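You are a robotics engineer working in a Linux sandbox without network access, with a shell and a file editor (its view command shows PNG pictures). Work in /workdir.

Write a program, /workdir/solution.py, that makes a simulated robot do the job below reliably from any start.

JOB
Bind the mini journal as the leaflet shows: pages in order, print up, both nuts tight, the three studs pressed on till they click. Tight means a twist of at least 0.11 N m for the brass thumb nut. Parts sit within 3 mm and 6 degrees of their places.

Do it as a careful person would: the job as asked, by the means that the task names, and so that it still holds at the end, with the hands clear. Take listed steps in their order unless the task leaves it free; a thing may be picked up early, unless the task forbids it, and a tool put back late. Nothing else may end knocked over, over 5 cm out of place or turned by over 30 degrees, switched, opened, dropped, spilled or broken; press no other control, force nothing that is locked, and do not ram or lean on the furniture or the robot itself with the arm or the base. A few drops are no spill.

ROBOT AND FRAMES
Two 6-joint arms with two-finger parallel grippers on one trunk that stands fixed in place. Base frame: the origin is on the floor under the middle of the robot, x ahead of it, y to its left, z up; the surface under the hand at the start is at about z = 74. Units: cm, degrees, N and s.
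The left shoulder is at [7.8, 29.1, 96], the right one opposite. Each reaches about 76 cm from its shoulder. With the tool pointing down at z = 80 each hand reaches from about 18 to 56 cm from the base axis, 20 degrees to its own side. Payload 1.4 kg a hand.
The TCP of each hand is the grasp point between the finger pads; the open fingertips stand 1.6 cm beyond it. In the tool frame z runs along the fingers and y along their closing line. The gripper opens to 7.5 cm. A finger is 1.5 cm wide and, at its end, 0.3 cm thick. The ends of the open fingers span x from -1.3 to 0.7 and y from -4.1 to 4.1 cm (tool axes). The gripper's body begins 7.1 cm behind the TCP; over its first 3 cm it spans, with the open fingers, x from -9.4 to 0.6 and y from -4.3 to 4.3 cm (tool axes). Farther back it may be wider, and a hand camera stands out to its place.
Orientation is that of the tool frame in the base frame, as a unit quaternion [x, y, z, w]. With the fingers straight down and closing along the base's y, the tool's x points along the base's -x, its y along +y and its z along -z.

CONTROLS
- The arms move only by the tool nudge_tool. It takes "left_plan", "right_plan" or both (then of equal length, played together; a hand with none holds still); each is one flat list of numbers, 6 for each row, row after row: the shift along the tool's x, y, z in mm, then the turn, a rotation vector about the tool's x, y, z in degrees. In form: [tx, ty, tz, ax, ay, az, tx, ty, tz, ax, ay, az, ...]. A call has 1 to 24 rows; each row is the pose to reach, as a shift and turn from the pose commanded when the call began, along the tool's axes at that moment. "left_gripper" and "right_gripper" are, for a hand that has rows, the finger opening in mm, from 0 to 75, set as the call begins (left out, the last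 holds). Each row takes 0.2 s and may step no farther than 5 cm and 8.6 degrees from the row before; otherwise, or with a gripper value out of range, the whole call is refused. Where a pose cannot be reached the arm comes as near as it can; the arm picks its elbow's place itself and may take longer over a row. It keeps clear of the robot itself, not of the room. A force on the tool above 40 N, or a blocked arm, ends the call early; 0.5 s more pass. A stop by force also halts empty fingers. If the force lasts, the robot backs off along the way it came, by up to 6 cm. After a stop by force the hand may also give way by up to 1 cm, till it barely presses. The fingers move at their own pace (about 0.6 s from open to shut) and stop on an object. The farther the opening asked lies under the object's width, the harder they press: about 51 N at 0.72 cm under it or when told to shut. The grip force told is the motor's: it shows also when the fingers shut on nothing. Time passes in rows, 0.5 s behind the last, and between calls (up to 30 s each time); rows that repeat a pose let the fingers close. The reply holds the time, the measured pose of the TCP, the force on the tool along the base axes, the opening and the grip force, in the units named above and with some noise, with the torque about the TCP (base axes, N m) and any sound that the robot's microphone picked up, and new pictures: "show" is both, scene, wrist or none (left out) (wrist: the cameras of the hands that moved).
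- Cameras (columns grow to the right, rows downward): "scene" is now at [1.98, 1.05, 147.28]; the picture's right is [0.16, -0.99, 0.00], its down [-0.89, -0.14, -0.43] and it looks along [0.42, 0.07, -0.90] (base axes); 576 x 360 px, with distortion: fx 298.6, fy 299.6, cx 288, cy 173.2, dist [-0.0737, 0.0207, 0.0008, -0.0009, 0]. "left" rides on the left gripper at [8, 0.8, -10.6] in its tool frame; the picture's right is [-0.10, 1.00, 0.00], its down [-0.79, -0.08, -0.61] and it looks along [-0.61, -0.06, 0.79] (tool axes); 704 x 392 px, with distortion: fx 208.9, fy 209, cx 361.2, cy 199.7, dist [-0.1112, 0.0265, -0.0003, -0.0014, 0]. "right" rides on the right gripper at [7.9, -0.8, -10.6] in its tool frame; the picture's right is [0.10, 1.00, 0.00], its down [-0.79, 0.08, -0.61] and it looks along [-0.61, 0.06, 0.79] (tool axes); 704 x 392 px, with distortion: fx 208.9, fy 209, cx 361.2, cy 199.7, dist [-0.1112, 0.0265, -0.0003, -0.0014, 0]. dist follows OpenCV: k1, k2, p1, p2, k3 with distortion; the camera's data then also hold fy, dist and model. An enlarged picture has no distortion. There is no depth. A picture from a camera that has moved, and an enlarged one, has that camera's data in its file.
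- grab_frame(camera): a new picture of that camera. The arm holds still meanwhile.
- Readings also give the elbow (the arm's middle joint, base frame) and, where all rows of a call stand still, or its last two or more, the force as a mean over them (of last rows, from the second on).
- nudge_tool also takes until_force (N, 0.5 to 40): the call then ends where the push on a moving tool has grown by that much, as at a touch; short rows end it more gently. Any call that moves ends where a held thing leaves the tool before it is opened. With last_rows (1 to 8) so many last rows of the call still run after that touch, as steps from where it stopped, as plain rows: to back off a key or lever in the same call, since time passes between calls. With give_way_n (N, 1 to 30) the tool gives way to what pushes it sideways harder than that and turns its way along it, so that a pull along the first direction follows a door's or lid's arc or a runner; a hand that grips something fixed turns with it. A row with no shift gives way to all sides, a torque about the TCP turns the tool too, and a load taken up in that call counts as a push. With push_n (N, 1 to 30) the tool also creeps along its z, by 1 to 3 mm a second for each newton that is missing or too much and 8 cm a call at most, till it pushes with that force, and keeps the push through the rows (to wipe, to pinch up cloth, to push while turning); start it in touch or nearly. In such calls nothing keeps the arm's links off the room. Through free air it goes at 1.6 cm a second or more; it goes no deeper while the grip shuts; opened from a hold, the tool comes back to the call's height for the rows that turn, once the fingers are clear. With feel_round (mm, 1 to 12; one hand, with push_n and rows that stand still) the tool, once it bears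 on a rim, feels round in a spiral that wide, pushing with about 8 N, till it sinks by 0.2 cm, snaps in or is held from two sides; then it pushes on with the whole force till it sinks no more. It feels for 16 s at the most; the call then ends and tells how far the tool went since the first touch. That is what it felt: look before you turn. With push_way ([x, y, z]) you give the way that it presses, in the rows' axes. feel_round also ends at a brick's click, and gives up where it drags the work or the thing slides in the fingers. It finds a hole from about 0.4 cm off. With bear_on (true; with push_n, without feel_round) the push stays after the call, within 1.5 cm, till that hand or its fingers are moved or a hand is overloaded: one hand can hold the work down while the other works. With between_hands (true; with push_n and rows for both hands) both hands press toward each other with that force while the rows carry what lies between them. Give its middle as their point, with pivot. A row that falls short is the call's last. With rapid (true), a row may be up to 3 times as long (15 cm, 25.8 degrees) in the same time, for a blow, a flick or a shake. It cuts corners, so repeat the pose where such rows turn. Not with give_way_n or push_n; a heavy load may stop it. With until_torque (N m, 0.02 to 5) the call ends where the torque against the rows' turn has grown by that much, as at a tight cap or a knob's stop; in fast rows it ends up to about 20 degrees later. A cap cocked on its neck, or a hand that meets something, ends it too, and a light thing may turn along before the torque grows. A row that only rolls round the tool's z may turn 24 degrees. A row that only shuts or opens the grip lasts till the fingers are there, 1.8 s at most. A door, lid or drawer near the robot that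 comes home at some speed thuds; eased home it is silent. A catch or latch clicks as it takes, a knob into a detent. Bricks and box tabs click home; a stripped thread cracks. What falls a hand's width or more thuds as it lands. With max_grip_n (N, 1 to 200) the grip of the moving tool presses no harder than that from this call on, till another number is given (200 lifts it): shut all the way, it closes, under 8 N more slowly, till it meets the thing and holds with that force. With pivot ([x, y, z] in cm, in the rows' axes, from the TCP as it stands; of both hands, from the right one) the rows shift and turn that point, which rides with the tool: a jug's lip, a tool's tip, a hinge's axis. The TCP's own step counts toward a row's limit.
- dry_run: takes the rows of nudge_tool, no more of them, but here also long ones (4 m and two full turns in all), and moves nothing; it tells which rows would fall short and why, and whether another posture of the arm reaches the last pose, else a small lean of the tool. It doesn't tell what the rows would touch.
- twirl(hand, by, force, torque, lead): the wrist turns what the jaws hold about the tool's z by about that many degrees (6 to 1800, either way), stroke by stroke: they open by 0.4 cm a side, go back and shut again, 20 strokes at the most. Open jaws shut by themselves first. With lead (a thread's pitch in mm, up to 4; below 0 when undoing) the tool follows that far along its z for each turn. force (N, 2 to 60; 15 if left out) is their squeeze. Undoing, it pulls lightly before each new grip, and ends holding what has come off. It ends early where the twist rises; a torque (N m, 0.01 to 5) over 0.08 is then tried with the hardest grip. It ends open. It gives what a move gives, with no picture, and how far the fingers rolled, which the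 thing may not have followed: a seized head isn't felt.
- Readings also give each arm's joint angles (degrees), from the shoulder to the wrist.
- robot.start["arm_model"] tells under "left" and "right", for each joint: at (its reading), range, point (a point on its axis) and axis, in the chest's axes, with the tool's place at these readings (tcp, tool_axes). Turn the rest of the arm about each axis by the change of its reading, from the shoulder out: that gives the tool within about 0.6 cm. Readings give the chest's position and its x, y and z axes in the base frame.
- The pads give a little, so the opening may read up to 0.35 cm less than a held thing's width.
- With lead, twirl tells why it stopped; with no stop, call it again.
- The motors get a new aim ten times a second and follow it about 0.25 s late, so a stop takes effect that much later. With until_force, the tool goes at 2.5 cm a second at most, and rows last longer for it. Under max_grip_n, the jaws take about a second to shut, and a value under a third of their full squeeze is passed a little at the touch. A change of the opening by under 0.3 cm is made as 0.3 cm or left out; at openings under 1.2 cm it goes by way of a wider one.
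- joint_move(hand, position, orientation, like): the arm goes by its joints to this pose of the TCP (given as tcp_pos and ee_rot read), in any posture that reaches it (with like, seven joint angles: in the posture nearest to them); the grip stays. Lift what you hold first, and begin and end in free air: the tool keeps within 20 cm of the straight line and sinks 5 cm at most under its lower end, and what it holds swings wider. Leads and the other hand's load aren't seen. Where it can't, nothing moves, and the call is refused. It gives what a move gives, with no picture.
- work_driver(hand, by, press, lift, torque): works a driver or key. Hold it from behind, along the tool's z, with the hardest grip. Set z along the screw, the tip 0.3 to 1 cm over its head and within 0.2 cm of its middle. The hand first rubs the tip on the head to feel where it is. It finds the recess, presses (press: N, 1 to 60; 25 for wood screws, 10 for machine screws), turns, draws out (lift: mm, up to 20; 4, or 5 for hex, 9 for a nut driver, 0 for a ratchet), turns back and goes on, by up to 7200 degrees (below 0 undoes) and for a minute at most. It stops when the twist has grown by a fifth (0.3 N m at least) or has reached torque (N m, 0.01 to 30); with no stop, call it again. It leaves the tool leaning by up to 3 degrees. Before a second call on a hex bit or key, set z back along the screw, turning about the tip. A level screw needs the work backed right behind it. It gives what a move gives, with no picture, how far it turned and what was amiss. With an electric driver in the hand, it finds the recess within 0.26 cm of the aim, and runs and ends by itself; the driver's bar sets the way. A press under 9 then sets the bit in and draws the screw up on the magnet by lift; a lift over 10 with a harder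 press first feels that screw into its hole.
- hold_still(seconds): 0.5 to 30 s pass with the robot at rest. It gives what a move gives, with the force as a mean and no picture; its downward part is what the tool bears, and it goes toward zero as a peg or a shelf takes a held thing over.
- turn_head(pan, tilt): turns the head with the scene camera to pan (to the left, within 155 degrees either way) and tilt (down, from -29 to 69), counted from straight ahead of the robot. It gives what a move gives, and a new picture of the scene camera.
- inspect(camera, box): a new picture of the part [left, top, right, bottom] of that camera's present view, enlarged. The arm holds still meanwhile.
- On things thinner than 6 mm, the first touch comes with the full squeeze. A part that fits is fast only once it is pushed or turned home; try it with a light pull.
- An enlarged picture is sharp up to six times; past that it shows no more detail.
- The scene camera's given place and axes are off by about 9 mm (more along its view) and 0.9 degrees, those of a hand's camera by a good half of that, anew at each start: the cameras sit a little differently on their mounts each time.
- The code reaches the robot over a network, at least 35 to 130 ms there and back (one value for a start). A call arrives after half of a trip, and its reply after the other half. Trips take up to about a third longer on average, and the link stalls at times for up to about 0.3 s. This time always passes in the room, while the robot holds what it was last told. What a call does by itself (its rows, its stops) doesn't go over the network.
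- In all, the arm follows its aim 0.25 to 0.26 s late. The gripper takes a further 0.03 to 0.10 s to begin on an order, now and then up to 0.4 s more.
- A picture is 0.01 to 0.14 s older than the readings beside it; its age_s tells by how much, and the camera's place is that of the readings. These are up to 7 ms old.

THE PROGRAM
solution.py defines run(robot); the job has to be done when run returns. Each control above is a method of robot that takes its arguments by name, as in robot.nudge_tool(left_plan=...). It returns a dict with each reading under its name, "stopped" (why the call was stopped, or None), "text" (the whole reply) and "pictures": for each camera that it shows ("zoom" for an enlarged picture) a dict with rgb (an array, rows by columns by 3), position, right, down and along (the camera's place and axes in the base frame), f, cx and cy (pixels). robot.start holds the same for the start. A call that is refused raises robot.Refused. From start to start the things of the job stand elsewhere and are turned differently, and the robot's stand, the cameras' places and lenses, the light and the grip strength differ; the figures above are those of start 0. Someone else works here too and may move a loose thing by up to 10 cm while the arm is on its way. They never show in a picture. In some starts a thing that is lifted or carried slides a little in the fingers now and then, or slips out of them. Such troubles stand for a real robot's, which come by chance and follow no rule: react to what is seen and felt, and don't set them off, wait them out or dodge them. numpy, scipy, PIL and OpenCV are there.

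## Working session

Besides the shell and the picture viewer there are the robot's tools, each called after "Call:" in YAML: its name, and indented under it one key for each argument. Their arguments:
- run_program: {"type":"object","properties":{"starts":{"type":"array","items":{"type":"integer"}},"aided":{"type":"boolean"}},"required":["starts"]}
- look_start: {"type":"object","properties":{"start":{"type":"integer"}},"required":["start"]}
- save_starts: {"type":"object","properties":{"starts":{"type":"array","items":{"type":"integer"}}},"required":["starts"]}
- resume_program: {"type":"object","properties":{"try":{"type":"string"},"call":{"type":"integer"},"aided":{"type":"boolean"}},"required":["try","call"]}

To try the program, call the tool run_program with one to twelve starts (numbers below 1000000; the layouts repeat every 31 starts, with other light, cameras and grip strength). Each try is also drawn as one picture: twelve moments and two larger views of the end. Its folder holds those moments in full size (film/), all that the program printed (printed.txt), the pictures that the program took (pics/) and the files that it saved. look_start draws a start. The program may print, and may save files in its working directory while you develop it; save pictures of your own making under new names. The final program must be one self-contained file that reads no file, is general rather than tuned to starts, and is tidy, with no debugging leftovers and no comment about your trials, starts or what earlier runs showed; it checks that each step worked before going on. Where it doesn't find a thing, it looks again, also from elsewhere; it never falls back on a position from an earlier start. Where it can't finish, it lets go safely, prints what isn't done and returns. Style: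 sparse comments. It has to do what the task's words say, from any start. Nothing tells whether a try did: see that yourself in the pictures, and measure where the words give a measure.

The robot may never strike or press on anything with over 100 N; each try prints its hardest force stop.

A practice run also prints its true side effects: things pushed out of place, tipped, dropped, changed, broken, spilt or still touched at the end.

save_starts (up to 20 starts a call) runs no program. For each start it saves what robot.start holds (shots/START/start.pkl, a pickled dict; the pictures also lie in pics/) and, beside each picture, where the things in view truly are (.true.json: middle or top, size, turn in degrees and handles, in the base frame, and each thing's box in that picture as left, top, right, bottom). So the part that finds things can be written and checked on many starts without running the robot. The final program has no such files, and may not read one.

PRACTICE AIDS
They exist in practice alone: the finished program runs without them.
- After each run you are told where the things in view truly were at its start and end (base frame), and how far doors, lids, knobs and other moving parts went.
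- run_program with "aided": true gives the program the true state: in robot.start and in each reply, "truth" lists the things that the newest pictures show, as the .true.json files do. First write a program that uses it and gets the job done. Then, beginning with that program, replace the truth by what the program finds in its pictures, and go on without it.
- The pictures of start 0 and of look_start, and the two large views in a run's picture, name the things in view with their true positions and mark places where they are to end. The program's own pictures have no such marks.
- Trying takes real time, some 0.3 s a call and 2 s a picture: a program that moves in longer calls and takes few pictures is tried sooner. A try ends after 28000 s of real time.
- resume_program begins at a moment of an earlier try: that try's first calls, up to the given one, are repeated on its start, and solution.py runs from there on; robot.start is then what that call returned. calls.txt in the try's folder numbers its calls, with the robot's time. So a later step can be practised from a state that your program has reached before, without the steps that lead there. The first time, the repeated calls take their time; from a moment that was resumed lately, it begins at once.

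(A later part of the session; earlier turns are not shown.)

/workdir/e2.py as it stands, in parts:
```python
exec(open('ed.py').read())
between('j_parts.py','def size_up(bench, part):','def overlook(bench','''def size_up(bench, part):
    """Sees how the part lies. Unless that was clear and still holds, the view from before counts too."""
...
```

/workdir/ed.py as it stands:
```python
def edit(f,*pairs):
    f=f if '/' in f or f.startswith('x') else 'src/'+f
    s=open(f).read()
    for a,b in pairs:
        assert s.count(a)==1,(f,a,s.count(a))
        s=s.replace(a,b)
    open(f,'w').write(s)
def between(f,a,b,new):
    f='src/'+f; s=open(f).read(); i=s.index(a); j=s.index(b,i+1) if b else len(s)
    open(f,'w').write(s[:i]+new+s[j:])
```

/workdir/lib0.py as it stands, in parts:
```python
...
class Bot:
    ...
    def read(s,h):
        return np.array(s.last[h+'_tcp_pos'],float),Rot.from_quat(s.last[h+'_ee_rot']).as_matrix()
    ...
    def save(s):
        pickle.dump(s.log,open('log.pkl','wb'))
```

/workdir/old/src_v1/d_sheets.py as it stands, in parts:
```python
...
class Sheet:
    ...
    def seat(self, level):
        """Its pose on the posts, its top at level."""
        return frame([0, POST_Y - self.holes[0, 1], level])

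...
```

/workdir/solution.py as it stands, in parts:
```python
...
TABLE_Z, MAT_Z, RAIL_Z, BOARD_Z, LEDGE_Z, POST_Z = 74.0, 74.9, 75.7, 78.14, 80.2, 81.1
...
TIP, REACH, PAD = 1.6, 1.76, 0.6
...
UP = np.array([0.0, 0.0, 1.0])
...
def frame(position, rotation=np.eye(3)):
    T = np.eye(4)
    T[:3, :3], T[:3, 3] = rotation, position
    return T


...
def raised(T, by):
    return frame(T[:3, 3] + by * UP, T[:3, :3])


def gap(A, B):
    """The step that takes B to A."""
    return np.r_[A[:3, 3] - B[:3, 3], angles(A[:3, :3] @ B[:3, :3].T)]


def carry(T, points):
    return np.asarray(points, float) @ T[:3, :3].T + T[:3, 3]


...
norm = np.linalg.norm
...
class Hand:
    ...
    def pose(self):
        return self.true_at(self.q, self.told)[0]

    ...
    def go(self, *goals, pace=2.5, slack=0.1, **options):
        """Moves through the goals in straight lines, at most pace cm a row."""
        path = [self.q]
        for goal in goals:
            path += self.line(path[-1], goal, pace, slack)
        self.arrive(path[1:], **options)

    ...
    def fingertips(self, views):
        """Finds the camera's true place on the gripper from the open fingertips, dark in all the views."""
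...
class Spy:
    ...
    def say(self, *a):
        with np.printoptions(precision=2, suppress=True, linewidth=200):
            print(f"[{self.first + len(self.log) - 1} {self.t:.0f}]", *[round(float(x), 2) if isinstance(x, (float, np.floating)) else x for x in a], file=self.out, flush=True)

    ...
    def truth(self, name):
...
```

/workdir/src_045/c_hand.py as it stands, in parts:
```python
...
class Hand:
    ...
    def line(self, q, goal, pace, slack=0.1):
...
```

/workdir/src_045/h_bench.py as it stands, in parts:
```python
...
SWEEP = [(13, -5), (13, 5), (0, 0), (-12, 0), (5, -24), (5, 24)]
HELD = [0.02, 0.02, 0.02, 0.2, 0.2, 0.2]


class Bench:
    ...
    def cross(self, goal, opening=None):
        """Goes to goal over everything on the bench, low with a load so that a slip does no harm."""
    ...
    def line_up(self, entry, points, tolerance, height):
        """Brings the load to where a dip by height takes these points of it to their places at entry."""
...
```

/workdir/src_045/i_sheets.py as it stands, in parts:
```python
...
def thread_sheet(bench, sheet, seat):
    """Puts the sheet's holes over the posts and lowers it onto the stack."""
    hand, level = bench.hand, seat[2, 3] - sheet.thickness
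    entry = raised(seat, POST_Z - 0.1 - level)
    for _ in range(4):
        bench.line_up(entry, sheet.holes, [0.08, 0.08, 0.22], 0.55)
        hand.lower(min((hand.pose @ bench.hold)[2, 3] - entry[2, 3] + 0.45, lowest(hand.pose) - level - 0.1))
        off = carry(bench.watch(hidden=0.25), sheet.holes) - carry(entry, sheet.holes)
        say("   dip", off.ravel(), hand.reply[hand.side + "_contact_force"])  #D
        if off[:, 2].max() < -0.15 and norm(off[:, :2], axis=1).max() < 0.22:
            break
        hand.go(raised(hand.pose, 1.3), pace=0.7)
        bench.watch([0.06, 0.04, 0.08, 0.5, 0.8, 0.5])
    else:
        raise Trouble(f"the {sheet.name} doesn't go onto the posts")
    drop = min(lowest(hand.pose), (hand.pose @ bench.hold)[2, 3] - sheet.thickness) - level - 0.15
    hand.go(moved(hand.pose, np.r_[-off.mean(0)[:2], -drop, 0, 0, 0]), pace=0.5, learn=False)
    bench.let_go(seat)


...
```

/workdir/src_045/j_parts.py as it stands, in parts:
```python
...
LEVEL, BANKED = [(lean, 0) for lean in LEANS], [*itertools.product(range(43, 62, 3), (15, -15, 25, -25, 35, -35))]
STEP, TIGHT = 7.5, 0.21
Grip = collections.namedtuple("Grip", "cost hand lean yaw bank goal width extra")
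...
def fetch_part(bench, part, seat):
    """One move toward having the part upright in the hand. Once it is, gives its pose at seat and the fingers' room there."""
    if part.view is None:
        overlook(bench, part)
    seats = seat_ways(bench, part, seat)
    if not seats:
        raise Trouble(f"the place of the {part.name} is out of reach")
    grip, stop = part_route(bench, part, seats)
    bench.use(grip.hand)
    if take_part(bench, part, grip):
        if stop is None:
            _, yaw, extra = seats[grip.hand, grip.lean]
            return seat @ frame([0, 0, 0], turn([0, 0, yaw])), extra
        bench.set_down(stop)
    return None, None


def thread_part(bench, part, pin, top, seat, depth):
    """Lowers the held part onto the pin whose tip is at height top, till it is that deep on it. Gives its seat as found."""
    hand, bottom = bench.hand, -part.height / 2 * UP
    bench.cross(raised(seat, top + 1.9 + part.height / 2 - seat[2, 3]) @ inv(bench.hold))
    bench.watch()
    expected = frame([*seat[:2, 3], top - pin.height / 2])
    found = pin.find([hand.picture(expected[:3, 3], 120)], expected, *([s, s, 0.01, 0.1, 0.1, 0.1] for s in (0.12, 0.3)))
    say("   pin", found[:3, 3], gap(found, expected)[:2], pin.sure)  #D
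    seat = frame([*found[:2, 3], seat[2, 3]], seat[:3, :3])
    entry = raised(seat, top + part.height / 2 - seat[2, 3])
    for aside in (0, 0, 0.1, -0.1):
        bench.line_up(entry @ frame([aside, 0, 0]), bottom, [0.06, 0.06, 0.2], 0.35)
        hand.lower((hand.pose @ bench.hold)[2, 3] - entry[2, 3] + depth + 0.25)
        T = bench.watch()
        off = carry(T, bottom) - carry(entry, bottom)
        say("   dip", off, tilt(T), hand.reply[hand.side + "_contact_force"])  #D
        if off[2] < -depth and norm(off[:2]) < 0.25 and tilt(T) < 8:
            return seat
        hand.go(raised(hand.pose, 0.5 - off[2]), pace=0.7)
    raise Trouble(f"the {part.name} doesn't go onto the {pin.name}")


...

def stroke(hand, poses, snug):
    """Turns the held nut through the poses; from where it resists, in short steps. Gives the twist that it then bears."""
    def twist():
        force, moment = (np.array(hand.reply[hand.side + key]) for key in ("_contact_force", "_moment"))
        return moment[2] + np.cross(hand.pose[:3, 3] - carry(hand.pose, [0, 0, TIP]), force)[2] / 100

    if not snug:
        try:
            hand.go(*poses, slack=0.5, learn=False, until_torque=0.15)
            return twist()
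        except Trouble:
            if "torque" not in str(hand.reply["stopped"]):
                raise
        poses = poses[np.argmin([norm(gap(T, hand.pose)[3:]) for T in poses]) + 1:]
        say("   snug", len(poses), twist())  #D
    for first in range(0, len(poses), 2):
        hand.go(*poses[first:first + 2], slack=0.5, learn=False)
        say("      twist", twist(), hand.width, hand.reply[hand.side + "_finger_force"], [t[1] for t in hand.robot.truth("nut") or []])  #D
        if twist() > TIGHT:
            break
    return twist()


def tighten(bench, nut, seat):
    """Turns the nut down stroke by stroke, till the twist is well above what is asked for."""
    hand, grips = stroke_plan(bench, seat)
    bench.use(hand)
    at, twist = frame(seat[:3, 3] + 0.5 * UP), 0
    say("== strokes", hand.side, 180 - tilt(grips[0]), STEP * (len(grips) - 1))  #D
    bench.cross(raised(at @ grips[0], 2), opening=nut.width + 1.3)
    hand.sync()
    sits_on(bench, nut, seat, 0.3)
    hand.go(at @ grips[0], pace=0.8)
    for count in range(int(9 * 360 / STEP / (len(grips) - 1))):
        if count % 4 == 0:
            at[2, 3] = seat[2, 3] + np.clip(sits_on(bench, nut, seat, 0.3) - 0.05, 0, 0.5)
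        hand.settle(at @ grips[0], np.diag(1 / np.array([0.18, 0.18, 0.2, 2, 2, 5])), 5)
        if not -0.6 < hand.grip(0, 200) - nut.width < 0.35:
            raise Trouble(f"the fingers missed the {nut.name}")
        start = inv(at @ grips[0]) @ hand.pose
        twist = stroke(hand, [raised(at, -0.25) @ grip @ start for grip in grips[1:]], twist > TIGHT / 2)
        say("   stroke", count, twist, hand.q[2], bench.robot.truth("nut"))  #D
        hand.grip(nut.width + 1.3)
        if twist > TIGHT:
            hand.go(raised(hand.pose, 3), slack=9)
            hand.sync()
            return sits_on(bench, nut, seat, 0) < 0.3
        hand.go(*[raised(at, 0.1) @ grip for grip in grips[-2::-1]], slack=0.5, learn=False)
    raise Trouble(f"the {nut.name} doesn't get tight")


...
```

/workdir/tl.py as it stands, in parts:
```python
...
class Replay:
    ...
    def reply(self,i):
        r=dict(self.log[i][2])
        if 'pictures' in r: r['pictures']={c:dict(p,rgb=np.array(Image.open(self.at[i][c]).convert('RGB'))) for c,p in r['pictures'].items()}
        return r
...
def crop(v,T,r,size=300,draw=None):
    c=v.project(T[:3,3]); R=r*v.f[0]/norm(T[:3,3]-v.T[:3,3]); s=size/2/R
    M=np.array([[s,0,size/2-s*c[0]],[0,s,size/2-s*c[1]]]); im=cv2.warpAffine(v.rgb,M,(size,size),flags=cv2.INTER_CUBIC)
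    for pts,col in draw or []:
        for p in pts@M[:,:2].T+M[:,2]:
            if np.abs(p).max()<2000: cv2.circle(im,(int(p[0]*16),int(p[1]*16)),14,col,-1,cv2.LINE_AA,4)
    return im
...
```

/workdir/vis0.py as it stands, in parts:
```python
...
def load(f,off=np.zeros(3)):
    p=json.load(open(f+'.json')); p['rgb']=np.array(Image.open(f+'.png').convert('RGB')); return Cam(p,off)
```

```bash
cd /workdir && cat tl.py | head -70; cat > t60.py <<'E'
import pickle,sys,numpy as np
np.set_printoptions(precision=2,suppress=True,linewidth=200)
run,a,b,side=sys.argv[1],int(sys.argv[2]),int(sys.argv[3]),sys.argv[4]
L=pickle.load(open(f'runs/{run}/log.pkl','rb'))
prev=None
for i in range(a,b+1):
    n,k,r=L[i]
    if side+'_joint angles' not in r: print(i,n); continue
    q=np.array(r[side+'_joint angles'])[[0,1,3,4,5,6]]; p=np.array(r[side+'_tcp_pos'])
    if n=='inspect': print(i,'look'); continue
    print(i,n[:5],len(k.get(side+'_plan',[]))//6,'dq',q-prev[0] if prev else q,'dp',p-prev[1] if prev else p,r[side+'_contact_force'])
    prev=q,p
E
python3 t60.py 045_start56 812 862 left; python3 t60.py 045_start61 254 276 right
```

```text
import glob,json,pickle,time,sys
from PIL import Image
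for f in sorted(glob.glob('/workdir/src/[a-y]_*.py')): exec(compile(open(f).read(),f,'exec'))
np.set_printoptions(linewidth=200,suppress=True,precision=2)
def loadpic(f):
    p=json.load(open(f+'.json')); p['rgb']=np.array(Image.open(f+'.png').convert('RGB')); return p
def rundir(n):
    if n=='last': return sorted(glob.glob('/workdir/runs/*'))[-1]
    a=str(n).split('_')
    return glob.glob(f'/workdir/runs/{int(a[0]):03d}_'+('start'+a[1] if len(a)>1 else '*'))[0]
def show(ims,cols=2,name='m'):
    ims=[np.clip(i,0,255).astype(np.uint8) for i in ims]
    h=max(i.shape[0] for i in ims);w=max(i.shape[1] for i in ims)
    W=np.zeros((h*((len(ims)+cols-1)//cols),w*cols,3),np.uint8)
    for k,i in enumerate(ims): W[k//cols*h:k//cols*h+i.shape[0],k%cols*w:k%cols*w+i.shape[1]]=i if i.ndim==3 else i[...,None]
    Image.fromarray(W).save(f'/workdir/pics/{name}.png')
class Done(BaseException): pass
class Replay:
    class Refused(Exception): pass
    def __init__(self,n,stop=None):
        d=rundir(n); self.d=d; self.log=pickle.load(open(d+'/log.pkl','rb')); self.i=0; self.stop=stop
        self.files=sorted(glob.glob(d+'/pics/*.png'),key=lambda f:(int(f.split('/')[-1].split('_')[0]),f))
        self.at={}; k=0
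        for i,(name,_,r) in enumerate(self.log):
            n=len(r.get('pictures',{})); self.at[i]={f.split('_')[-1][:-4]:f for f in self.files[k:k+n]}; k+=n
        self.start=self.reply(0)
        import re; m=re.search(r'^RESUME = \((\d+)',open(d+'/solution.py').read(),re.M); self.first=int(m.group(1)) if m else 0
    def reply(self,i):
        r=dict(self.log[i][2])
        if 'pictures' in r: r['pictures']={c:dict(p,rgb=np.array(Image.open(self.at[i][c]).convert('RGB'))) for c,p in r['pictures'].items()}
        return r
    def say(self,*a): print(f'[{self.i}]',*[round(float(x),2) if isinstance(x,(float,np.floating)) else x for x in a])
    def truth(self,name):
        for _,_,r in self.log[self.i::-1]:
            t=r.get('truth'); t=t['things'] if isinstance(t,dict) else t or []
            t=[x for x in t if name in x['name']]
            if t: return [(x['centre'],x['yaw'],x['tilt']) for x in t]
    def __getattr__(self,name):
        def call(**k):
            self.i+=1
            if self.i>=len(self.log) or (self.stop and self.i>self.stop): raise Done('end')
            if self.log[self.i][0]!=name: raise Done(f'diverged at {self.i}: {name} vs {self.log[self.i][0]}')
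            return self.reply(self.i)
        return call
def draw_sheet(v,s,T,im=None):
    im=np.ascontiguousarray(v.rgb.copy()) if im is None else im
    m,w,g=s.debug
    for p,a,b in zip(m,w,g):
        if a>0 and v.inside(p): cv2.circle(im,(int(p[0]*16),int(p[1]*16)),20,(0,255,0) if b else (255,0,255),-1,cv2.LINE_AA,4)
    return im
SLOT={'red':(-7.5,23),'yellow':(7.5,-14),'blue':(7.5,32),'brown':(-7.5,-23),'pink':(7.5,14),'green':(-7.5,32),'orange':(-7.5,-14),'purple':(7.5,23),'teal':(-7.5,14),'cover':(7.5,-23),'spine':(7.5,-31.5)}
exec(compile(open('/workdir/dbg.py').read(),'dbg.py','exec'))
def ck(n,call,robot=None): return thaw(open(rundir(n)+f'/ck_{call}.bin','rb').read(),robot)
def asview(d):
    v=View.__new__(View); v.__dict__.update(d); return v
def crop(v,T,r,size=300,draw=None):
    c=v.project(T[:3,3]); R=r*v.f[0]/norm(T[:3,3]-v.T[:3,3]); s=size/2/R
    M=np.array([[s,0,size/2-s*c[0]],[0,s,size/2-s*c[1]]]); im=cv2.warpAffine(v.rgb,M,(size,size),flags=cv2.INTER_CUBIC)
    for pts,col in draw or []:
        for p in pts@M[:,:2].T+M[:,2]:
            if np.abs(p).max()<2000: cv2.circle(im,(int(p[0]*16),int(p[1]*16)),14,col,-1,cv2.LINE_AA,4)
    return im
def draw_round(v,r,T,size=300,zoom=1.7):
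    f=r.marks(v,T,0.08)
    return crop(v,T,zoom*max(r.radius,r.height/2),size,[(v.project(carry(T,a[0])),(0,255,255)) for a in f]+[(a[2][a[3]>0],(255,0,255)) for a in f])
def rerun(n,stop=None,hook=None,quiet=True):
    """Replays a run's own experiment with the present sources; returns (robot, locals of interest)."""
    global say,mark
    R=Replay(n,stop and stop-Replay(n).first); src=open(R.d+'/solution.py').read()
    i=src.index('\ndef main(robot)') if '\ndef main(robot)' in src else src.index('\ndef again(robot'); j=src.index('import base64')
812 inspect
813 nudge 3 dq [ 20.6  56.2  59.1  41.   71.9 -28.8] dp [56.1   7.85 82.21] [-0.2, -0.4, 0.0]
814 nudge 3 dq [ 0.  -0.4  0.6 -0.1  0.1  0.1] dp [-0.15 -0.01  0.07] [0.3, 0.3, 0.4]
815 nudge 3 dq [ 0.   0.   0.   0.   0.  -0.9] dp [0.09 0.11 0.  ] [0.1, 0.1, 0.1]
816 nudge 3 dq [ 0.   0.   0.   0.  -0.3 -0.4] dp [ 0.   -0.07  0.04] [2.4, -0.8, -0.3]
817 inspect
818 inspect
819 nudge 5 dq [ 0.1  0.3  0.1 -0.3  0.   0. ] dp [-0.06 -0.14 -0.34] [-0.4, 0.7, 0.8]
820 nudge 5 dq [-0.1  0.1 -0.2  0.   0.   0. ] dp [0.09 0.05 0.05] [0.0, 0.2, 0.7]
821 nudge 6 dq [-0.1  0.1 -0.1 -0.1 -0.1 -0.1] dp [0.08 0.11 0.  ] [-0.4, -0.5, -0.5]
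822 inspect
823 inspect
824 nudge 4 dq [ 0.1 -0.2 -0.7  1.1  0.1 -0.2] dp [-0.05 -0.06  0.4 ] [-3.0, 0.6, -0.2]
825 inspect
826 inspect
827 nudge 6 dq [ 0.   0.6 -0.2  0.   0.   0. ] dp [-0.03  0.01 -0.43] [-1.0, 0.3, 0.4]
828 nudge 5 dq [-0.1  0.  -0.1  0.   0.   0. ] dp [0.07 0.05 0.01] [-1.4, -0.2, 0.7]
829 nudge 6 dq [ 0.   0.1 -0.1 -0.1  0.   0. ] dp [ 0.04  0.03 -0.02] [-0.6, 0.1, 0.6]
830 inspect
831 inspect
832 nudge 4 dq [ 0.  -0.1 -0.7  1.1  0.1 -0.2] dp [-0.02  0.01  0.41] [-1.6, 0.6, -0.2]
833 inspect
834 inspect
835 nudge 3 dq [ 0.1 -0.1  0.1 -0.2 -0.5 -1.5] dp [ 0.05 -0.1   0.04] [2.6, -0.1, -0.5]
836 inspect
837 inspect
838 nudge 3 dq [ 0.   0.1 -0.1  0.1  0.1  0.7] dp [-0.04 -0.07 -0.02] [-1.5, 0.4, -0.3]
839 inspect
840 inspect
841 nudge 6 dq [-0.1  0.4  0.1 -0.4  0.   0. ] dp [ 0.04  0.13 -0.4 ] [0.1, 0.1, 0.9]
842 nudge 5 dq [ 0.   0.1 -0.2  0.1  0.   0. ] dp [ 0.04 -0.04  0.  ] [-0.5, 0.0, 1.6]
843 nudge 6 dq [ 0.   0.2 -0.4  0.2 -0.1  0.1] dp [ 0.04 -0.03 -0.03] [-2.9, 0.7, 1.7]
844 inspect
845 inspect
846 nudge 4 dq [ 0.  -0.1 -1.   1.1  0.3 -0.3] dp [0.13 0.04 0.52] [2.0, -0.3, 1.2]
847 inspect
848 inspect
849 nudge 3 dq [ 0.  -0.3  1.1 -0.3  0.   0.5] dp [-0.32  0.1  -0.26] [2.2, -1.6, 0.8]
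850 nudge 3 dq [ 0.2 -0.1  0.1 -0.3  0.3  1.1] dp [-0.09 -0.14  0.01] [-0.6, 1.2, 0.9]
851 nudge 3 dq [-0.2 -0.1  0.   0.1  0.7  1. ] dp [0.08 0.24 0.1 ] [2.6, -0.9, 1.1]
852 nudge 3 dq [ 0.   0.   0.1 -0.3 -0.3 -0.6] dp [ 0.1  -0.03  0.  ] [1.9, -0.5, -0.5]
853 inspect
854 inspect
855 nudge 3 dq [ 0.   0.  -0.1  0.1  0.   1.6] dp [-0.11 -0.1  -0.02] [-0.3, 0.7, -0.4]
856 inspect
857 inspect
858 nudge 5 dq [ 0.   0.3  0.2 -0.4  0.   0. ] dp [ 0.02  0.07 -0.29] [-0.8, 0.0, 0.3]
859 nudge 5 dq [ 0.   0.1 -0.1 -0.1  0.   0. ] dp [ 0.05 -0.08 -0.01] [0.6, 0.0, 1.6]
860 nudge 6 dq [ 0.   0.2 -0.3  0.   0.   0. ] dp [ 0.06 -0.06 -0.06] [-3.5, 1.5, 1.7]
861 inspect
862 inspect
254 nudge 3 dq [28.2 57.7 52.2 64.4 94.1 27.9] dp [47.84 -6.58 83.01] [0.5, 0.8, 0.0]
255 nudge 3 dq [ 0.   0.1  0.1  0.  -0.4 -0.4] dp [-0.13  0.04 -0.11] [-1.4, 0.1, -1.0]
256 nudge 3 dq [ 0.1 -0.1  0.1 -0.1  0.   0.5] dp [0.   0.07 0.04] [2.5, 1.1, -0.4]
257 nudge 3 dq [0.1 0.1 0.  0.  0.3 0.1] dp [-0.02  0.01 -0.05] [-1.1, -0.8, -0.6]
258 inspect
259 nudge 6 dq [ 0.   0.6 -0.3  0.1  0.   0. ] dp [-0.02  0.   -0.37] [-2.5, -1.6, 2.1]
260 nudge 6 dq [ 0.   0.2 -0.5  0.3  0.   0. ] dp [0.03 0.   0.02] [3.3, 0.5, 4.3]
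261 nudge 6 dq [-0.1  0.3 -0.5  0.4  0.   0. ] dp [ 0.   -0.01 -0.02] [1.6, 1.0, 3.6]
262 inspect
263 nudge 5 dq [ 0.  -0.6 -2.5  3.  -0.1 -0.2] dp [-0.02 -0.02  1.57] [-0.8, -0.6, 0.5]
264 inspect
265 inspect
266 nudge 5 dq [-0.2 -1.9  5.8 -5.4 -0.4  0. ] dp [ 0.1  0.  -1. ] [-2.2, -1.4, 1.0]
267 inspect
268 nudge 3 dq [ 0.   0.3 -0.3  0.3  0.3  0. ] dp [-0.05 -0.09 -0.13] [-0.3, 0.3, 0.7]
269 nudge 3 dq [ 0.1  0.1 -0.3  0.3  0.4  0.5] dp [ 0.05 -0.04  0.07] [-2.3, -0.8, 0.0]
270 nudge 3 dq [-0.1  0.3 -0.3  0.5 -0.1  0.2] dp [-0.11 -0.1  -0.11] [-0.4, -0.1, 0.6]
271 nudge 3 dq [ 0.   0.3 -1.   0.4 -0.2 -0.5] dp [0.21 0.15 0.25] [1.3, 1.0, 0.1]
272 inspect
273 nudge 7 dq [ 0.1  0.9 -0.3  0.1  0.   0. ] dp [-0.19 -0.02 -0.65] [0.8, 0.6, 1.8]
274 nudge 6 dq [ 0.1  0.3 -0.6  0.5  0.   0. ] dp [0.01 0.07 0.01] [3.0, 1.8, 3.0]
275 nudge 6 dq [-0.1  0.5 -0.4  0.2  0.   0. ] dp [ 0.01 -0.07 -0.2 ] [-0.5, 0.3, 1.3]
276 inspect
```

```bash
cd /workdir && cat > t61.py <<'E'
import re,glob,sys
for f in sorted(sum([glob.glob(f'runs/{n}_*/dbg.txt') for n in sys.argv[1:]],[])):
    seq=[]
    for l in open(f):
        w=l.split()
        if '== strokes' in l: seq=[w[4][0]+w[5][:2]]
        elif w[2:3]==['stroke']: seq.append(f'S{float(w[4]):.2f}')
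        elif w[2:3]==['snug']: seq.append(f'[{w[3]} {w[4]}')
        elif w[2:3]==['twist']:
            y=re.findall(r'\[([^\[\]]*)\]',l)[-1].replace('.0','').replace(' ','')
            seq.append(f'{w[3]}({y})')
        elif 'DONE' in l and 'nut' in l: print(f[5:16],seq[0],sum(s[0]=='S' for s in seq),sum(s[0]=='[' for s in seq),' '.join(seq[-9:]))
E
python3 t61.py 044 045
```

```text
044_start0/ l14 15 1 S-0.01 S0.02 S-0.00 S-0.04 [10 -0.01 0.08(48,128) 0.14(48,113) 0.23(48,99) S0.23
044_start0/ l14 15 1 S0.05 S0.01 S0.00 [10 -0.01 0.08(72,99) 0.16(57,99) 0.17(43,99) 0.24(29,99) S0.24
044_start10 l14 15 1 S0.01 S0.06 S-0.05 S0.01 [9 -0.02 0.11(79,-5) 0.17(65,-5) 0.32(50,-5) S0.32
044_start10 l14 15 1 S-0.00 S0.05 S0.01 S0.01 [9 -0.02 0.1(50,-8) 0.19(50,-23) 0.25(50,-37) S0.25
044_start25 l14 15 1 S0.01 S0.05 S0.05 S0.03 [9 0.01 0.17(64,155) 0.15(64,142) 0.24(64,127) S0.24
044_start4/ l14 15 1 S0.02 S0.02 S0.01 S-0.03 [9 -0.04 0.13(-117,10) 0.13(-117,-4) 0.22(-117,-19) S0.22
044_start4/ r14 15 1 S0.00 S-0.01 S-0.00 [9 -0.05 0.11(-63,-19) 0.06(-74,-19) 0.19(-81,-19) 0.25(-95,-19) S0.25
044_start8/ l14 15 1 S0.02 S-0.03 S0.04 [9 -0.03 0.12(-140) 0.21(-154) 0.2(-169) 0.29(177) S0.29
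045_start37 l14 15 1 S-0.04 S0.03 S0.03 [10 -0.01 0.01(96,120) 0.12(91,120) 0.21(77,120) 0.29(63,120) S0.29
045_start37 l32 22 1 S-0.02 S-0.01 [2 -0.08 0.15(63,74) S0.15 0.14(63,71) 0.16(63,60) 0.27(63,47) S0.27
045_start39 l14 15 1 S0.03 S0.03 S-0.01 S-0.00 [10 0.01 0.16(-112,-102) 0.14(-112,-117) 0.24(-112,-131) S0.24
045_start39 l32 23 1 S-0.05 S-0.00 S-0.03 S0.04 [8 -0.0 0.1(-88,-131) 0.19(-103,-131) 0.23(-118,-131) S0.23
045_start44 l14 15 1 S0.06 S0.03 S0.04 S0.06 [9 -0.05 0.11(123,15) 0.1(111,15) 0.22(105,15) S0.22
045_start44 l14 15 1 S0.02 S0.06 S0.03 S0.04 [8 -0.04 0.15(105,17) 0.05(105,2) 0.25(105,-12) S0.25
045_start48 l14 15 1 S-0.01 S0.02 S0.02 [9 -0.04 0.16(-120,-84) 0.11(-134,-84) 0.2(-148,-84) 0.35(-161,-84) S0.35
045_start48 l14 15 1 S0.01 S-0.02 S-0.03 S0.01 S0.00 S-0.01 [8 -0.05 0.23(-161,120) S0.23
045_start56 l14 15 1 S-0.00 S0.05 S0.02 S-0.01 S0.00 [8 -0.08 0.14(62,-85) 0.28(47,-85) S0.28
045_start56 l32 25 1 S0.02 S0.01 S0.08 S-0.00 [9 -0.05 0.09(55) 0.14(41) 0.29(26) S0.29
045_start61 r14 15 1 S0.02 S0.00 S0.02 S0.07 [10 -0.02 0.09(177,69) 0.18(163,69) 0.27(149,69) S0.27
045_start61 r26 22 1 S0.00 S0.07 [4 -0.07 0.12(149,62) 0.15(149,47) S0.15 0.12(149,47) 0.26(149,33) S0.26
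```

```bash
cd /workdir && cat > t62.py <<'E'
import re,glob,sys,numpy as np
np.set_printoptions(precision=2,suppress=True,linewidth=200)
rows=[]
for f in sorted(sum([glob.glob(f'runs/{n}_*/dbg.txt') for n in sys.argv[1:]],[])):
    for l in open(f):
        w=l.split()
        if w[2:3]==['=='] and 'lean' in l: who=w[3]; side='left' if 'left' in l else 'right'; lean=float(w[w.index('lean')+1]); k=0
        elif w[2:3]==['line']: line=np.array(re.findall(r'\[([^\[\]]*)\]',l)[1].split(),float); bend=float(w[-1])
        elif w[2:3]==['dip']:
            off=np.array(re.findall(r'\[([^\[\]]*)\]',l)[1].split(),float); sheet=len(off)==6
            o=off.reshape(-1,3); ok=o[:,2].max()<-0.12
            rows.append((f[5:16],sheet,side,lean,bend,k,ok,*o.mean(0),*(line[:2]+line[3:5])/2*0.08) if sheet else (f[5:16],sheet,side,lean,bend,k,ok,*o.mean(0),*line[:2]*0.06)); k+=1
for sheet in (True,False):
  for side in ('left','right'):
    for lo,hi in ((-30,12),(12,27),(27,60)):
        R=[r for r in rows if r[1]==sheet and r[2]==side and lo<=r[3]<hi]
        if not R: continue
        g=np.array([r[7:9] for r in R if r[6]]); b=np.array([r[7:9] for r in R if not r[6]]).reshape(-1,2)
        first=[r[6] for r in R if r[5]==0]
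        print('sheet' if sheet else 'part',side,lo,hi,'first',sum(first),len(first),'all',len(g),len(R),'ok off',g.mean(0),g.std(0),'bad',b.mean(0) if len(b) else '',b.std(0) if len(b) else '')
for r in rows:
    if not r[6]: print(r[0],r[1:6],np.array(r[7:]))
E
python3 t62.py 044 045
```

```text
sheet left -30 12 first 29 30 all 30 31 ok off [-0.08  0.06] [0.04 0.03] bad [ 0.16 -0.01] [0. 0.]
sheet left 12 27 first 64 68 all 66 78 ok off [-0.08  0.05] [0.06 0.04] bad [ 0.1  -0.03] [0.18 0.06]
sheet left 27 60 first 3 3 all 3 3 ok off [-0.05  0.12] [0.02 0.03] bad  
sheet right -30 12 first 19 21 all 21 27 ok off [-0.09 -0.06] [0.05 0.04] bad [0.16 0.1 ] [0.05 0.02]
sheet right 12 27 first 13 13 all 13 13 ok off [-0.06 -0.06] [0.06 0.04] bad  
sheet right 27 60 first 1 1 all 1 1 ok off [-0.04 -0.03] [0. 0.] bad  
part left -30 12 first 22 22 all 22 22 ok off [-0.01  0.02] [0.04 0.04] bad  
part left 12 27 first 8 8 all 8 8 ok off [0.02 0.01] [0.05 0.04] bad  
part left 27 60 first 2 3 all 2 6 ok off [-0.04  0.  ] [0.01 0.04] bad [ 0.22 -0.09] [0.05 0.04]
part right -30 12 first 14 14 all 14 14 ok off [-0.01 -0.03] [0.04 0.04] bad  
part right 12 27 first 4 4 all 4 4 ok off [-0.03 -0.03] [0.03 0.05] bad  
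part right 27 60 first 5 5 all 5 5 ok off [-0.02 -0.02] [0.02 0.01] bad  
044_start0/ (True, 'left', 0.0, 87.9, 0) [ 0.16 -0.01  0.04 -0.04 -0.04]
044_start8/ (True, 'left', 15.0, 56.0, 0) [-0.18  0.03 -0.21 -0.02  0.05]
044_start8/ (True, 'left', 15.0, 60.3, 1) [ 0.06 -0.03  0.29  0.03  0.  ]
044_start8/ (True, 'left', 15.0, 60.6, 2) [ 0.07 -0.03  0.28  0.02 -0.  ]
044_start8/ (True, 'left', 15.0, 61.0, 3) [ 0.13 -0.02  0.27 -0.   -0.02]
044_start8/ (True, 'left', 15.0, 57.7, 0) [-0.2   0.06 -0.11 -0.01  0.03]
044_start8/ (True, 'left', 15.0, 62.4, 1) [ 0.29 -0.14  0.18 -0.03  0.04]
044_start8/ (True, 'left', 15.0, 64.7, 3) [ 0.34 -0.08  0.21  0.   -0.02]
044_start8/ (True, 'left', 15.0, 57.0, 0) [-0.15  0.05 -0.21  0.02  0.01]
044_start8/ (True, 'left', 15.0, 61.6, 1) [ 0.17 -0.06  0.26 -0.06 -0.  ]
044_start8/ (True, 'left', 15.0, 62.4, 2) [ 0.23 -0.12  0.24 -0.04  0.05]
044_start8/ (True, 'left', 15.0, 63.7, 3) [ 0.22 -0.04  0.21 -0.01 -0.05]
045_start39 (True, 'left', 15.0, 55.3, 0) [ 0.21 -0.04  0.07 -0.04 -0.02]
045_start56 (False, 'left', 30.0, 59.7, 0) [ 0.16 -0.11  0.04  0.05  0.03]
045_start56 (False, 'left', 30.0, 58.8, 1) [ 0.2  -0.08  0.04 -0.02  0.02]
045_start56 (False, 'left', 30.0, 57.7, 2) [ 0.29 -0.15  0.03 -0.01 -0.02]
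045_start56 (False, 'left', 30.0, 57.4, 3) [ 0.23 -0.04  0.03 -0.    0.01]
045_start61 (True, 'right', 10.0, 59.4, 0) [ 0.21  0.11  0.1  -0.06 -0.02]
045_start61 (True, 'right', 10.0, 52.4, 2) [0.11 0.08 0.1  0.02 0.01]
045_start61 (True, 'right', 10.0, 52.5, 3) [ 0.14  0.09  0.    0.01 -0.01]
045_start61 (True, 'right', 10.0, 60.5, 0) [ 0.19  0.08  0.08 -0.06 -0.  ]
045_start61 (True, 'right', 10.0, 58.0, 2) [ 0.09  0.08  0.11  0.02 -0.03]
045_start61 (True, 'right', 10.0, 58.5, 3) [ 0.22  0.15  0.08  0.03 -0.01]
```

```bash
cd /workdir && cat > e8.py <<'E'
exec(open('ed.py').read())
edit('src/i_sheets.py',
('''    entry = raised(seat, POST_Z - 0.1 - level)
    for _ in range(4):
        bench.line_up(entry, sheet.holes, [0.08, 0.08, 0.22], 0.55)
''','''    entry, aside = raised(seat, POST_Z - 0.1 - level), np.zeros(3)
    for dither in DITHER:
        bench.line_up(frame(aside + dither) @ entry, sheet.holes, [0.08, 0.08, 0.22], 0.55)
'''),
('''.max() < 0.22:
            break
''','''.max() < 0.28:
            break
        aside = np.clip(aside - 0.4 * off.mean(0), -ASIDE, ASIDE)
'''))
edit('src/h_bench.py',
('''HELD = [0.02, 0.02, 0.02, 0.2, 0.2, 0.2]
''','''HELD = [0.02, 0.02, 0.02, 0.2, 0.2, 0.2]
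ASIDE, DITHER = np.array([0.1, 0.1, 0]), np.outer([0, 0, 0.07, -0.05], [1, 0, 0])
'''))
edit('src/j_parts.py',
('''    entry = raised(seat, top + part.height / 2 - seat[2, 3])
    for aside in (0, 0, 0.1, -0.1):
        bench.line_up(entry @ frame([aside, 0, 0]), bottom, [0.06, 0.06, 0.2], 0.35)
''','''    entry, aside = raised(seat, top + part.height / 2 - seat[2, 3]), np.zeros(3)
    for dither in DITHER:
        bench.line_up(frame(aside + dither) @ entry, bottom, [0.06, 0.06, 0.2], 0.35)
'''),
('''            return seat
        hand.go(raised(hand.pose, 0.5 - off[2]), pace=0.7)
''','''            return seat
        aside = np.clip(aside - 0.4 * off, -ASIDE, ASIDE)
        hand.go(raised(hand.pose, 0.5 - off[2]), pace=0.7)
'''),
('STEP, TIGHT = 7.5, 0.21','STEP, TIGHT = 7.5, 0.2'))
between('j_parts.py','def stroke(hand','def tighten(','''def twist(hand):
    """The clockwise torque that the hand bears about its fingertips."""
    force, moment = (np.array(hand.reply[hand.side + key]) for key in ("_contact_force", "_moment"))
    return moment[2] + np.cross(hand.pose[:3, 3] - carry(hand.pose, [0, 0, TIP]), force)[2] / 100


def is_tight(twists):
    return min(twists[-2:]) > TIGHT / 2 and np.mean(twists[-2:]) > TIGHT


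def stroke(hand, poses, twists):
    """Turns the held nut through the poses; from where it resists, in short steps. Adds the readings to twists."""
    if twists[-1] < TIGHT / 2:
        try:
            hand.go(*poses, slack=0.5, learn=False, until_torque=0.15)
            return twists.append(twist(hand))
        except Trouble:
            if "torque" not in str(hand.reply["stopped"]):
                raise
        poses = poses[np.argmin([norm(gap(T, hand.pose)[3:]) for T in poses]) + 1:]
        say("   snug", len(poses), twist(hand))  #D
    for first in range(0, len(poses), 2):
        hand.go(*poses[first:first + 2], slack=0.5, learn=False)
        twists.append(twist(hand))
        say("      twist", twists[-1], hand.width, hand.reply[hand.side + "_finger_force"], [t[1] for t in hand.robot.truth("nut") or []])  #D
        if is_tight(twists):
            break


''')
edit('src/j_parts.py',
('at, twist = frame(seat[:3, 3] + 0.5 * UP), 0','at, twists = frame(seat[:3, 3] + 0.5 * UP), [0.0]'),
('''        twist = stroke(hand, [raised(at, -0.25) @ grip @ start for grip in grips[1:]], twist > TIGHT / 2)
        say("   stroke", count, twist,''','''        stroke(hand, [raised(at, -0.25) @ grip @ start for grip in grips[1:]], twists)
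        say("   stroke", count, twists[-1],'''),
('        if twist > TIGHT:\n            hand.go(raised','        if is_tight(twists):\n            hand.go(raised'))
E
cat ed.py; python3 e8.py && ./build.sh x4.py && grep -n "def twist" -A32 solution.py | head -50
```

```text
def edit(f,*pairs):
    f=f if '/' in f or f.startswith('x') else 'src/'+f
    s=open(f).read()
    for a,b in pairs:
        assert s.count(a)==1,(f,a,s.count(a))
        s=s.replace(a,b)
    open(f,'w').write(s)
def between(f,a,b,new):
    f='src/'+f; s=open(f).read(); i=s.index(a); j=s.index(b,i+1) if b else len(s)
    open(f,'w').write(s[:i]+new+s[j:])
1856:def twist(hand):
1857-    """The clockwise torque that the hand bears about its fingertips."""
1858-    force, moment = (np.array(hand.reply[hand.side + key]) for key in ("_contact_force", "_moment"))
1859-    return moment[2] + np.cross(hand.pose[:3, 3] - carry(hand.pose, [0, 0, TIP]), force)[2] / 100
1860-
1861-
1862-def is_tight(twists):
1863-    return min(twists[-2:]) > TIGHT / 2 and np.mean(twists[-2:]) > TIGHT
1864-
1865-
1866-def stroke(hand, poses, twists):
1867-    """Turns the held nut through the poses; from where it resists, in short steps. Adds the readings to twists."""
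1868-    if twists[-1] < TIGHT / 2:
1869-        try:
1870-            hand.go(*poses, slack=0.5, learn=False, until_torque=0.15)
1871-            return twists.append(twist(hand))
1872-        except Trouble:
1873-            if "torque" not in str(hand.reply["stopped"]):
1874-                raise
1875-        poses = poses[np.argmin([norm(gap(T, hand.pose)[3:]) for T in poses]) + 1:]
1876-        say("   snug", len(poses), twist(hand))  #D
1877-    for first in range(0, len(poses), 2):
1878-        hand.go(*poses[first:first + 2], slack=0.5, learn=False)
1879-        twists.append(twist(hand))
1880-        say("      twist", twists[-1], hand.width, hand.reply[hand.side + "_finger_force"], [t[1] for t in hand.robot.truth("nut") or []])  #D
1881-        if is_tight(twists):
1882-            break
1883-
1884-
1885-def tighten(bench, nut, seat):
1886-    """Turns the nut down stroke by stroke, till the twist is well above what is asked for."""
1887-    hand, grips = stroke_plan(bench, seat)
1888-    bench.use(hand)
```

```bash
cd /workdir && cat > t63.py <<'E'
exec(open('tl.py').read())
L=pickle.load(open('layouts.pkl','rb'))
print({k:[(x['name'],x['tilt'],x['yaw']) for x in L[k] if ('page' in x['name'] or 'rose' in x['name'] or 'strip' in x['name']) and (x['tilt']>3 or abs(x['yaw']+90)>3)] for k in L if 1})
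ims=[]
for s in (1,5,9,14,19,22,26,29,55,63,79,94):
    im=np.array(Image.open(f'shots/{s}/pics/000_scene.png').convert('RGB')) if glob.glob(f'shots/{s}/pics/000_scene.png') else None
    print(s,im is not None and im.shape)
E
python3 t63.py; ls shots/5 shots/5/pics; ls runs/045_start61 | head -20; ls runs/045_start61/film
```

```text
{3: [], 8: [], 23: [], 2: [], 5: [], 17: [], 4: [], 26: [], 14: [], 12: [], 27: [], 15: [], 1: [], 21: [], 9: [], 6: [], 11: [], 25: [], 13: [], 19: [], 29: [], 30: [], 24: [], 7: [], 0: [], 22: [], 20: [], 10: [], 18: [], 16: [], 28: []}
1 (360, 576, 3)
5 (360, 576, 3)
9 (360, 576, 3)
14 (360, 576, 3)
19 (360, 576, 3)
22 (360, 576, 3)
26 (360, 576, 3)
29 (360, 576, 3)
55 (360, 576, 3)
63 (360, 576, 3)
79 (360, 576, 3)
94 (360, 576, 3)
shots/5:
pics
start.pkl

shots/5/pics:
000_left.json
000_left.png
000_left.true.json
000_right.json
000_right.png
000_right.true.json
000_scene.json
000_scene.png
000_scene.true.json
calls.txt
ck_103.bin
ck_125.bin
ck_173.bin
ck_193.bin
ck_21.bin
ck_399.bin
ck_432.bin
ck_47.bin
ck_471.bin
ck_492.bin
ck_533.bin
ck_660.bin
ck_73.bin
ck_820.bin
ck_900.bin
ck_935.bin
dbg.txt
film
film.png
00_0s.png
01_58s.png
02_109s.png
03_162s.png
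04_257s.png
05_359s.png
06_551s.png
07_757s.png
08_940s.png
09_1100s.png
10_1358s.png
11_1526s.png
```

```bash
cd /workdir && cat > t64.py <<'E'
import glob
from PIL import Image
fs=sorted(glob.glob('runs/04[45]_*/film/11_*.png'))
W=Image.new('RGB',(1600,900))
for i,f in enumerate(fs[:12]):
    im=Image.open(f).convert('RGB'); w,h=im.size
    W.paste(im.crop((int(w*.22),0,int(w*.72),int(h*.55))).resize((400,300),Image.LANCZOS),(i%4*400,i//4*300))
print(im.size,[f[5:16] for f in fs]); W.save('pics/m.png')
E
python3 t64.py
```

```text
(640, 400) ['044_start0/', '044_start10', '044_start25', '044_start4/', '044_start6/', '044_start8/', '045_start37', '045_start39', '045_start44', '045_start48', '045_start56', '045_start61']
```

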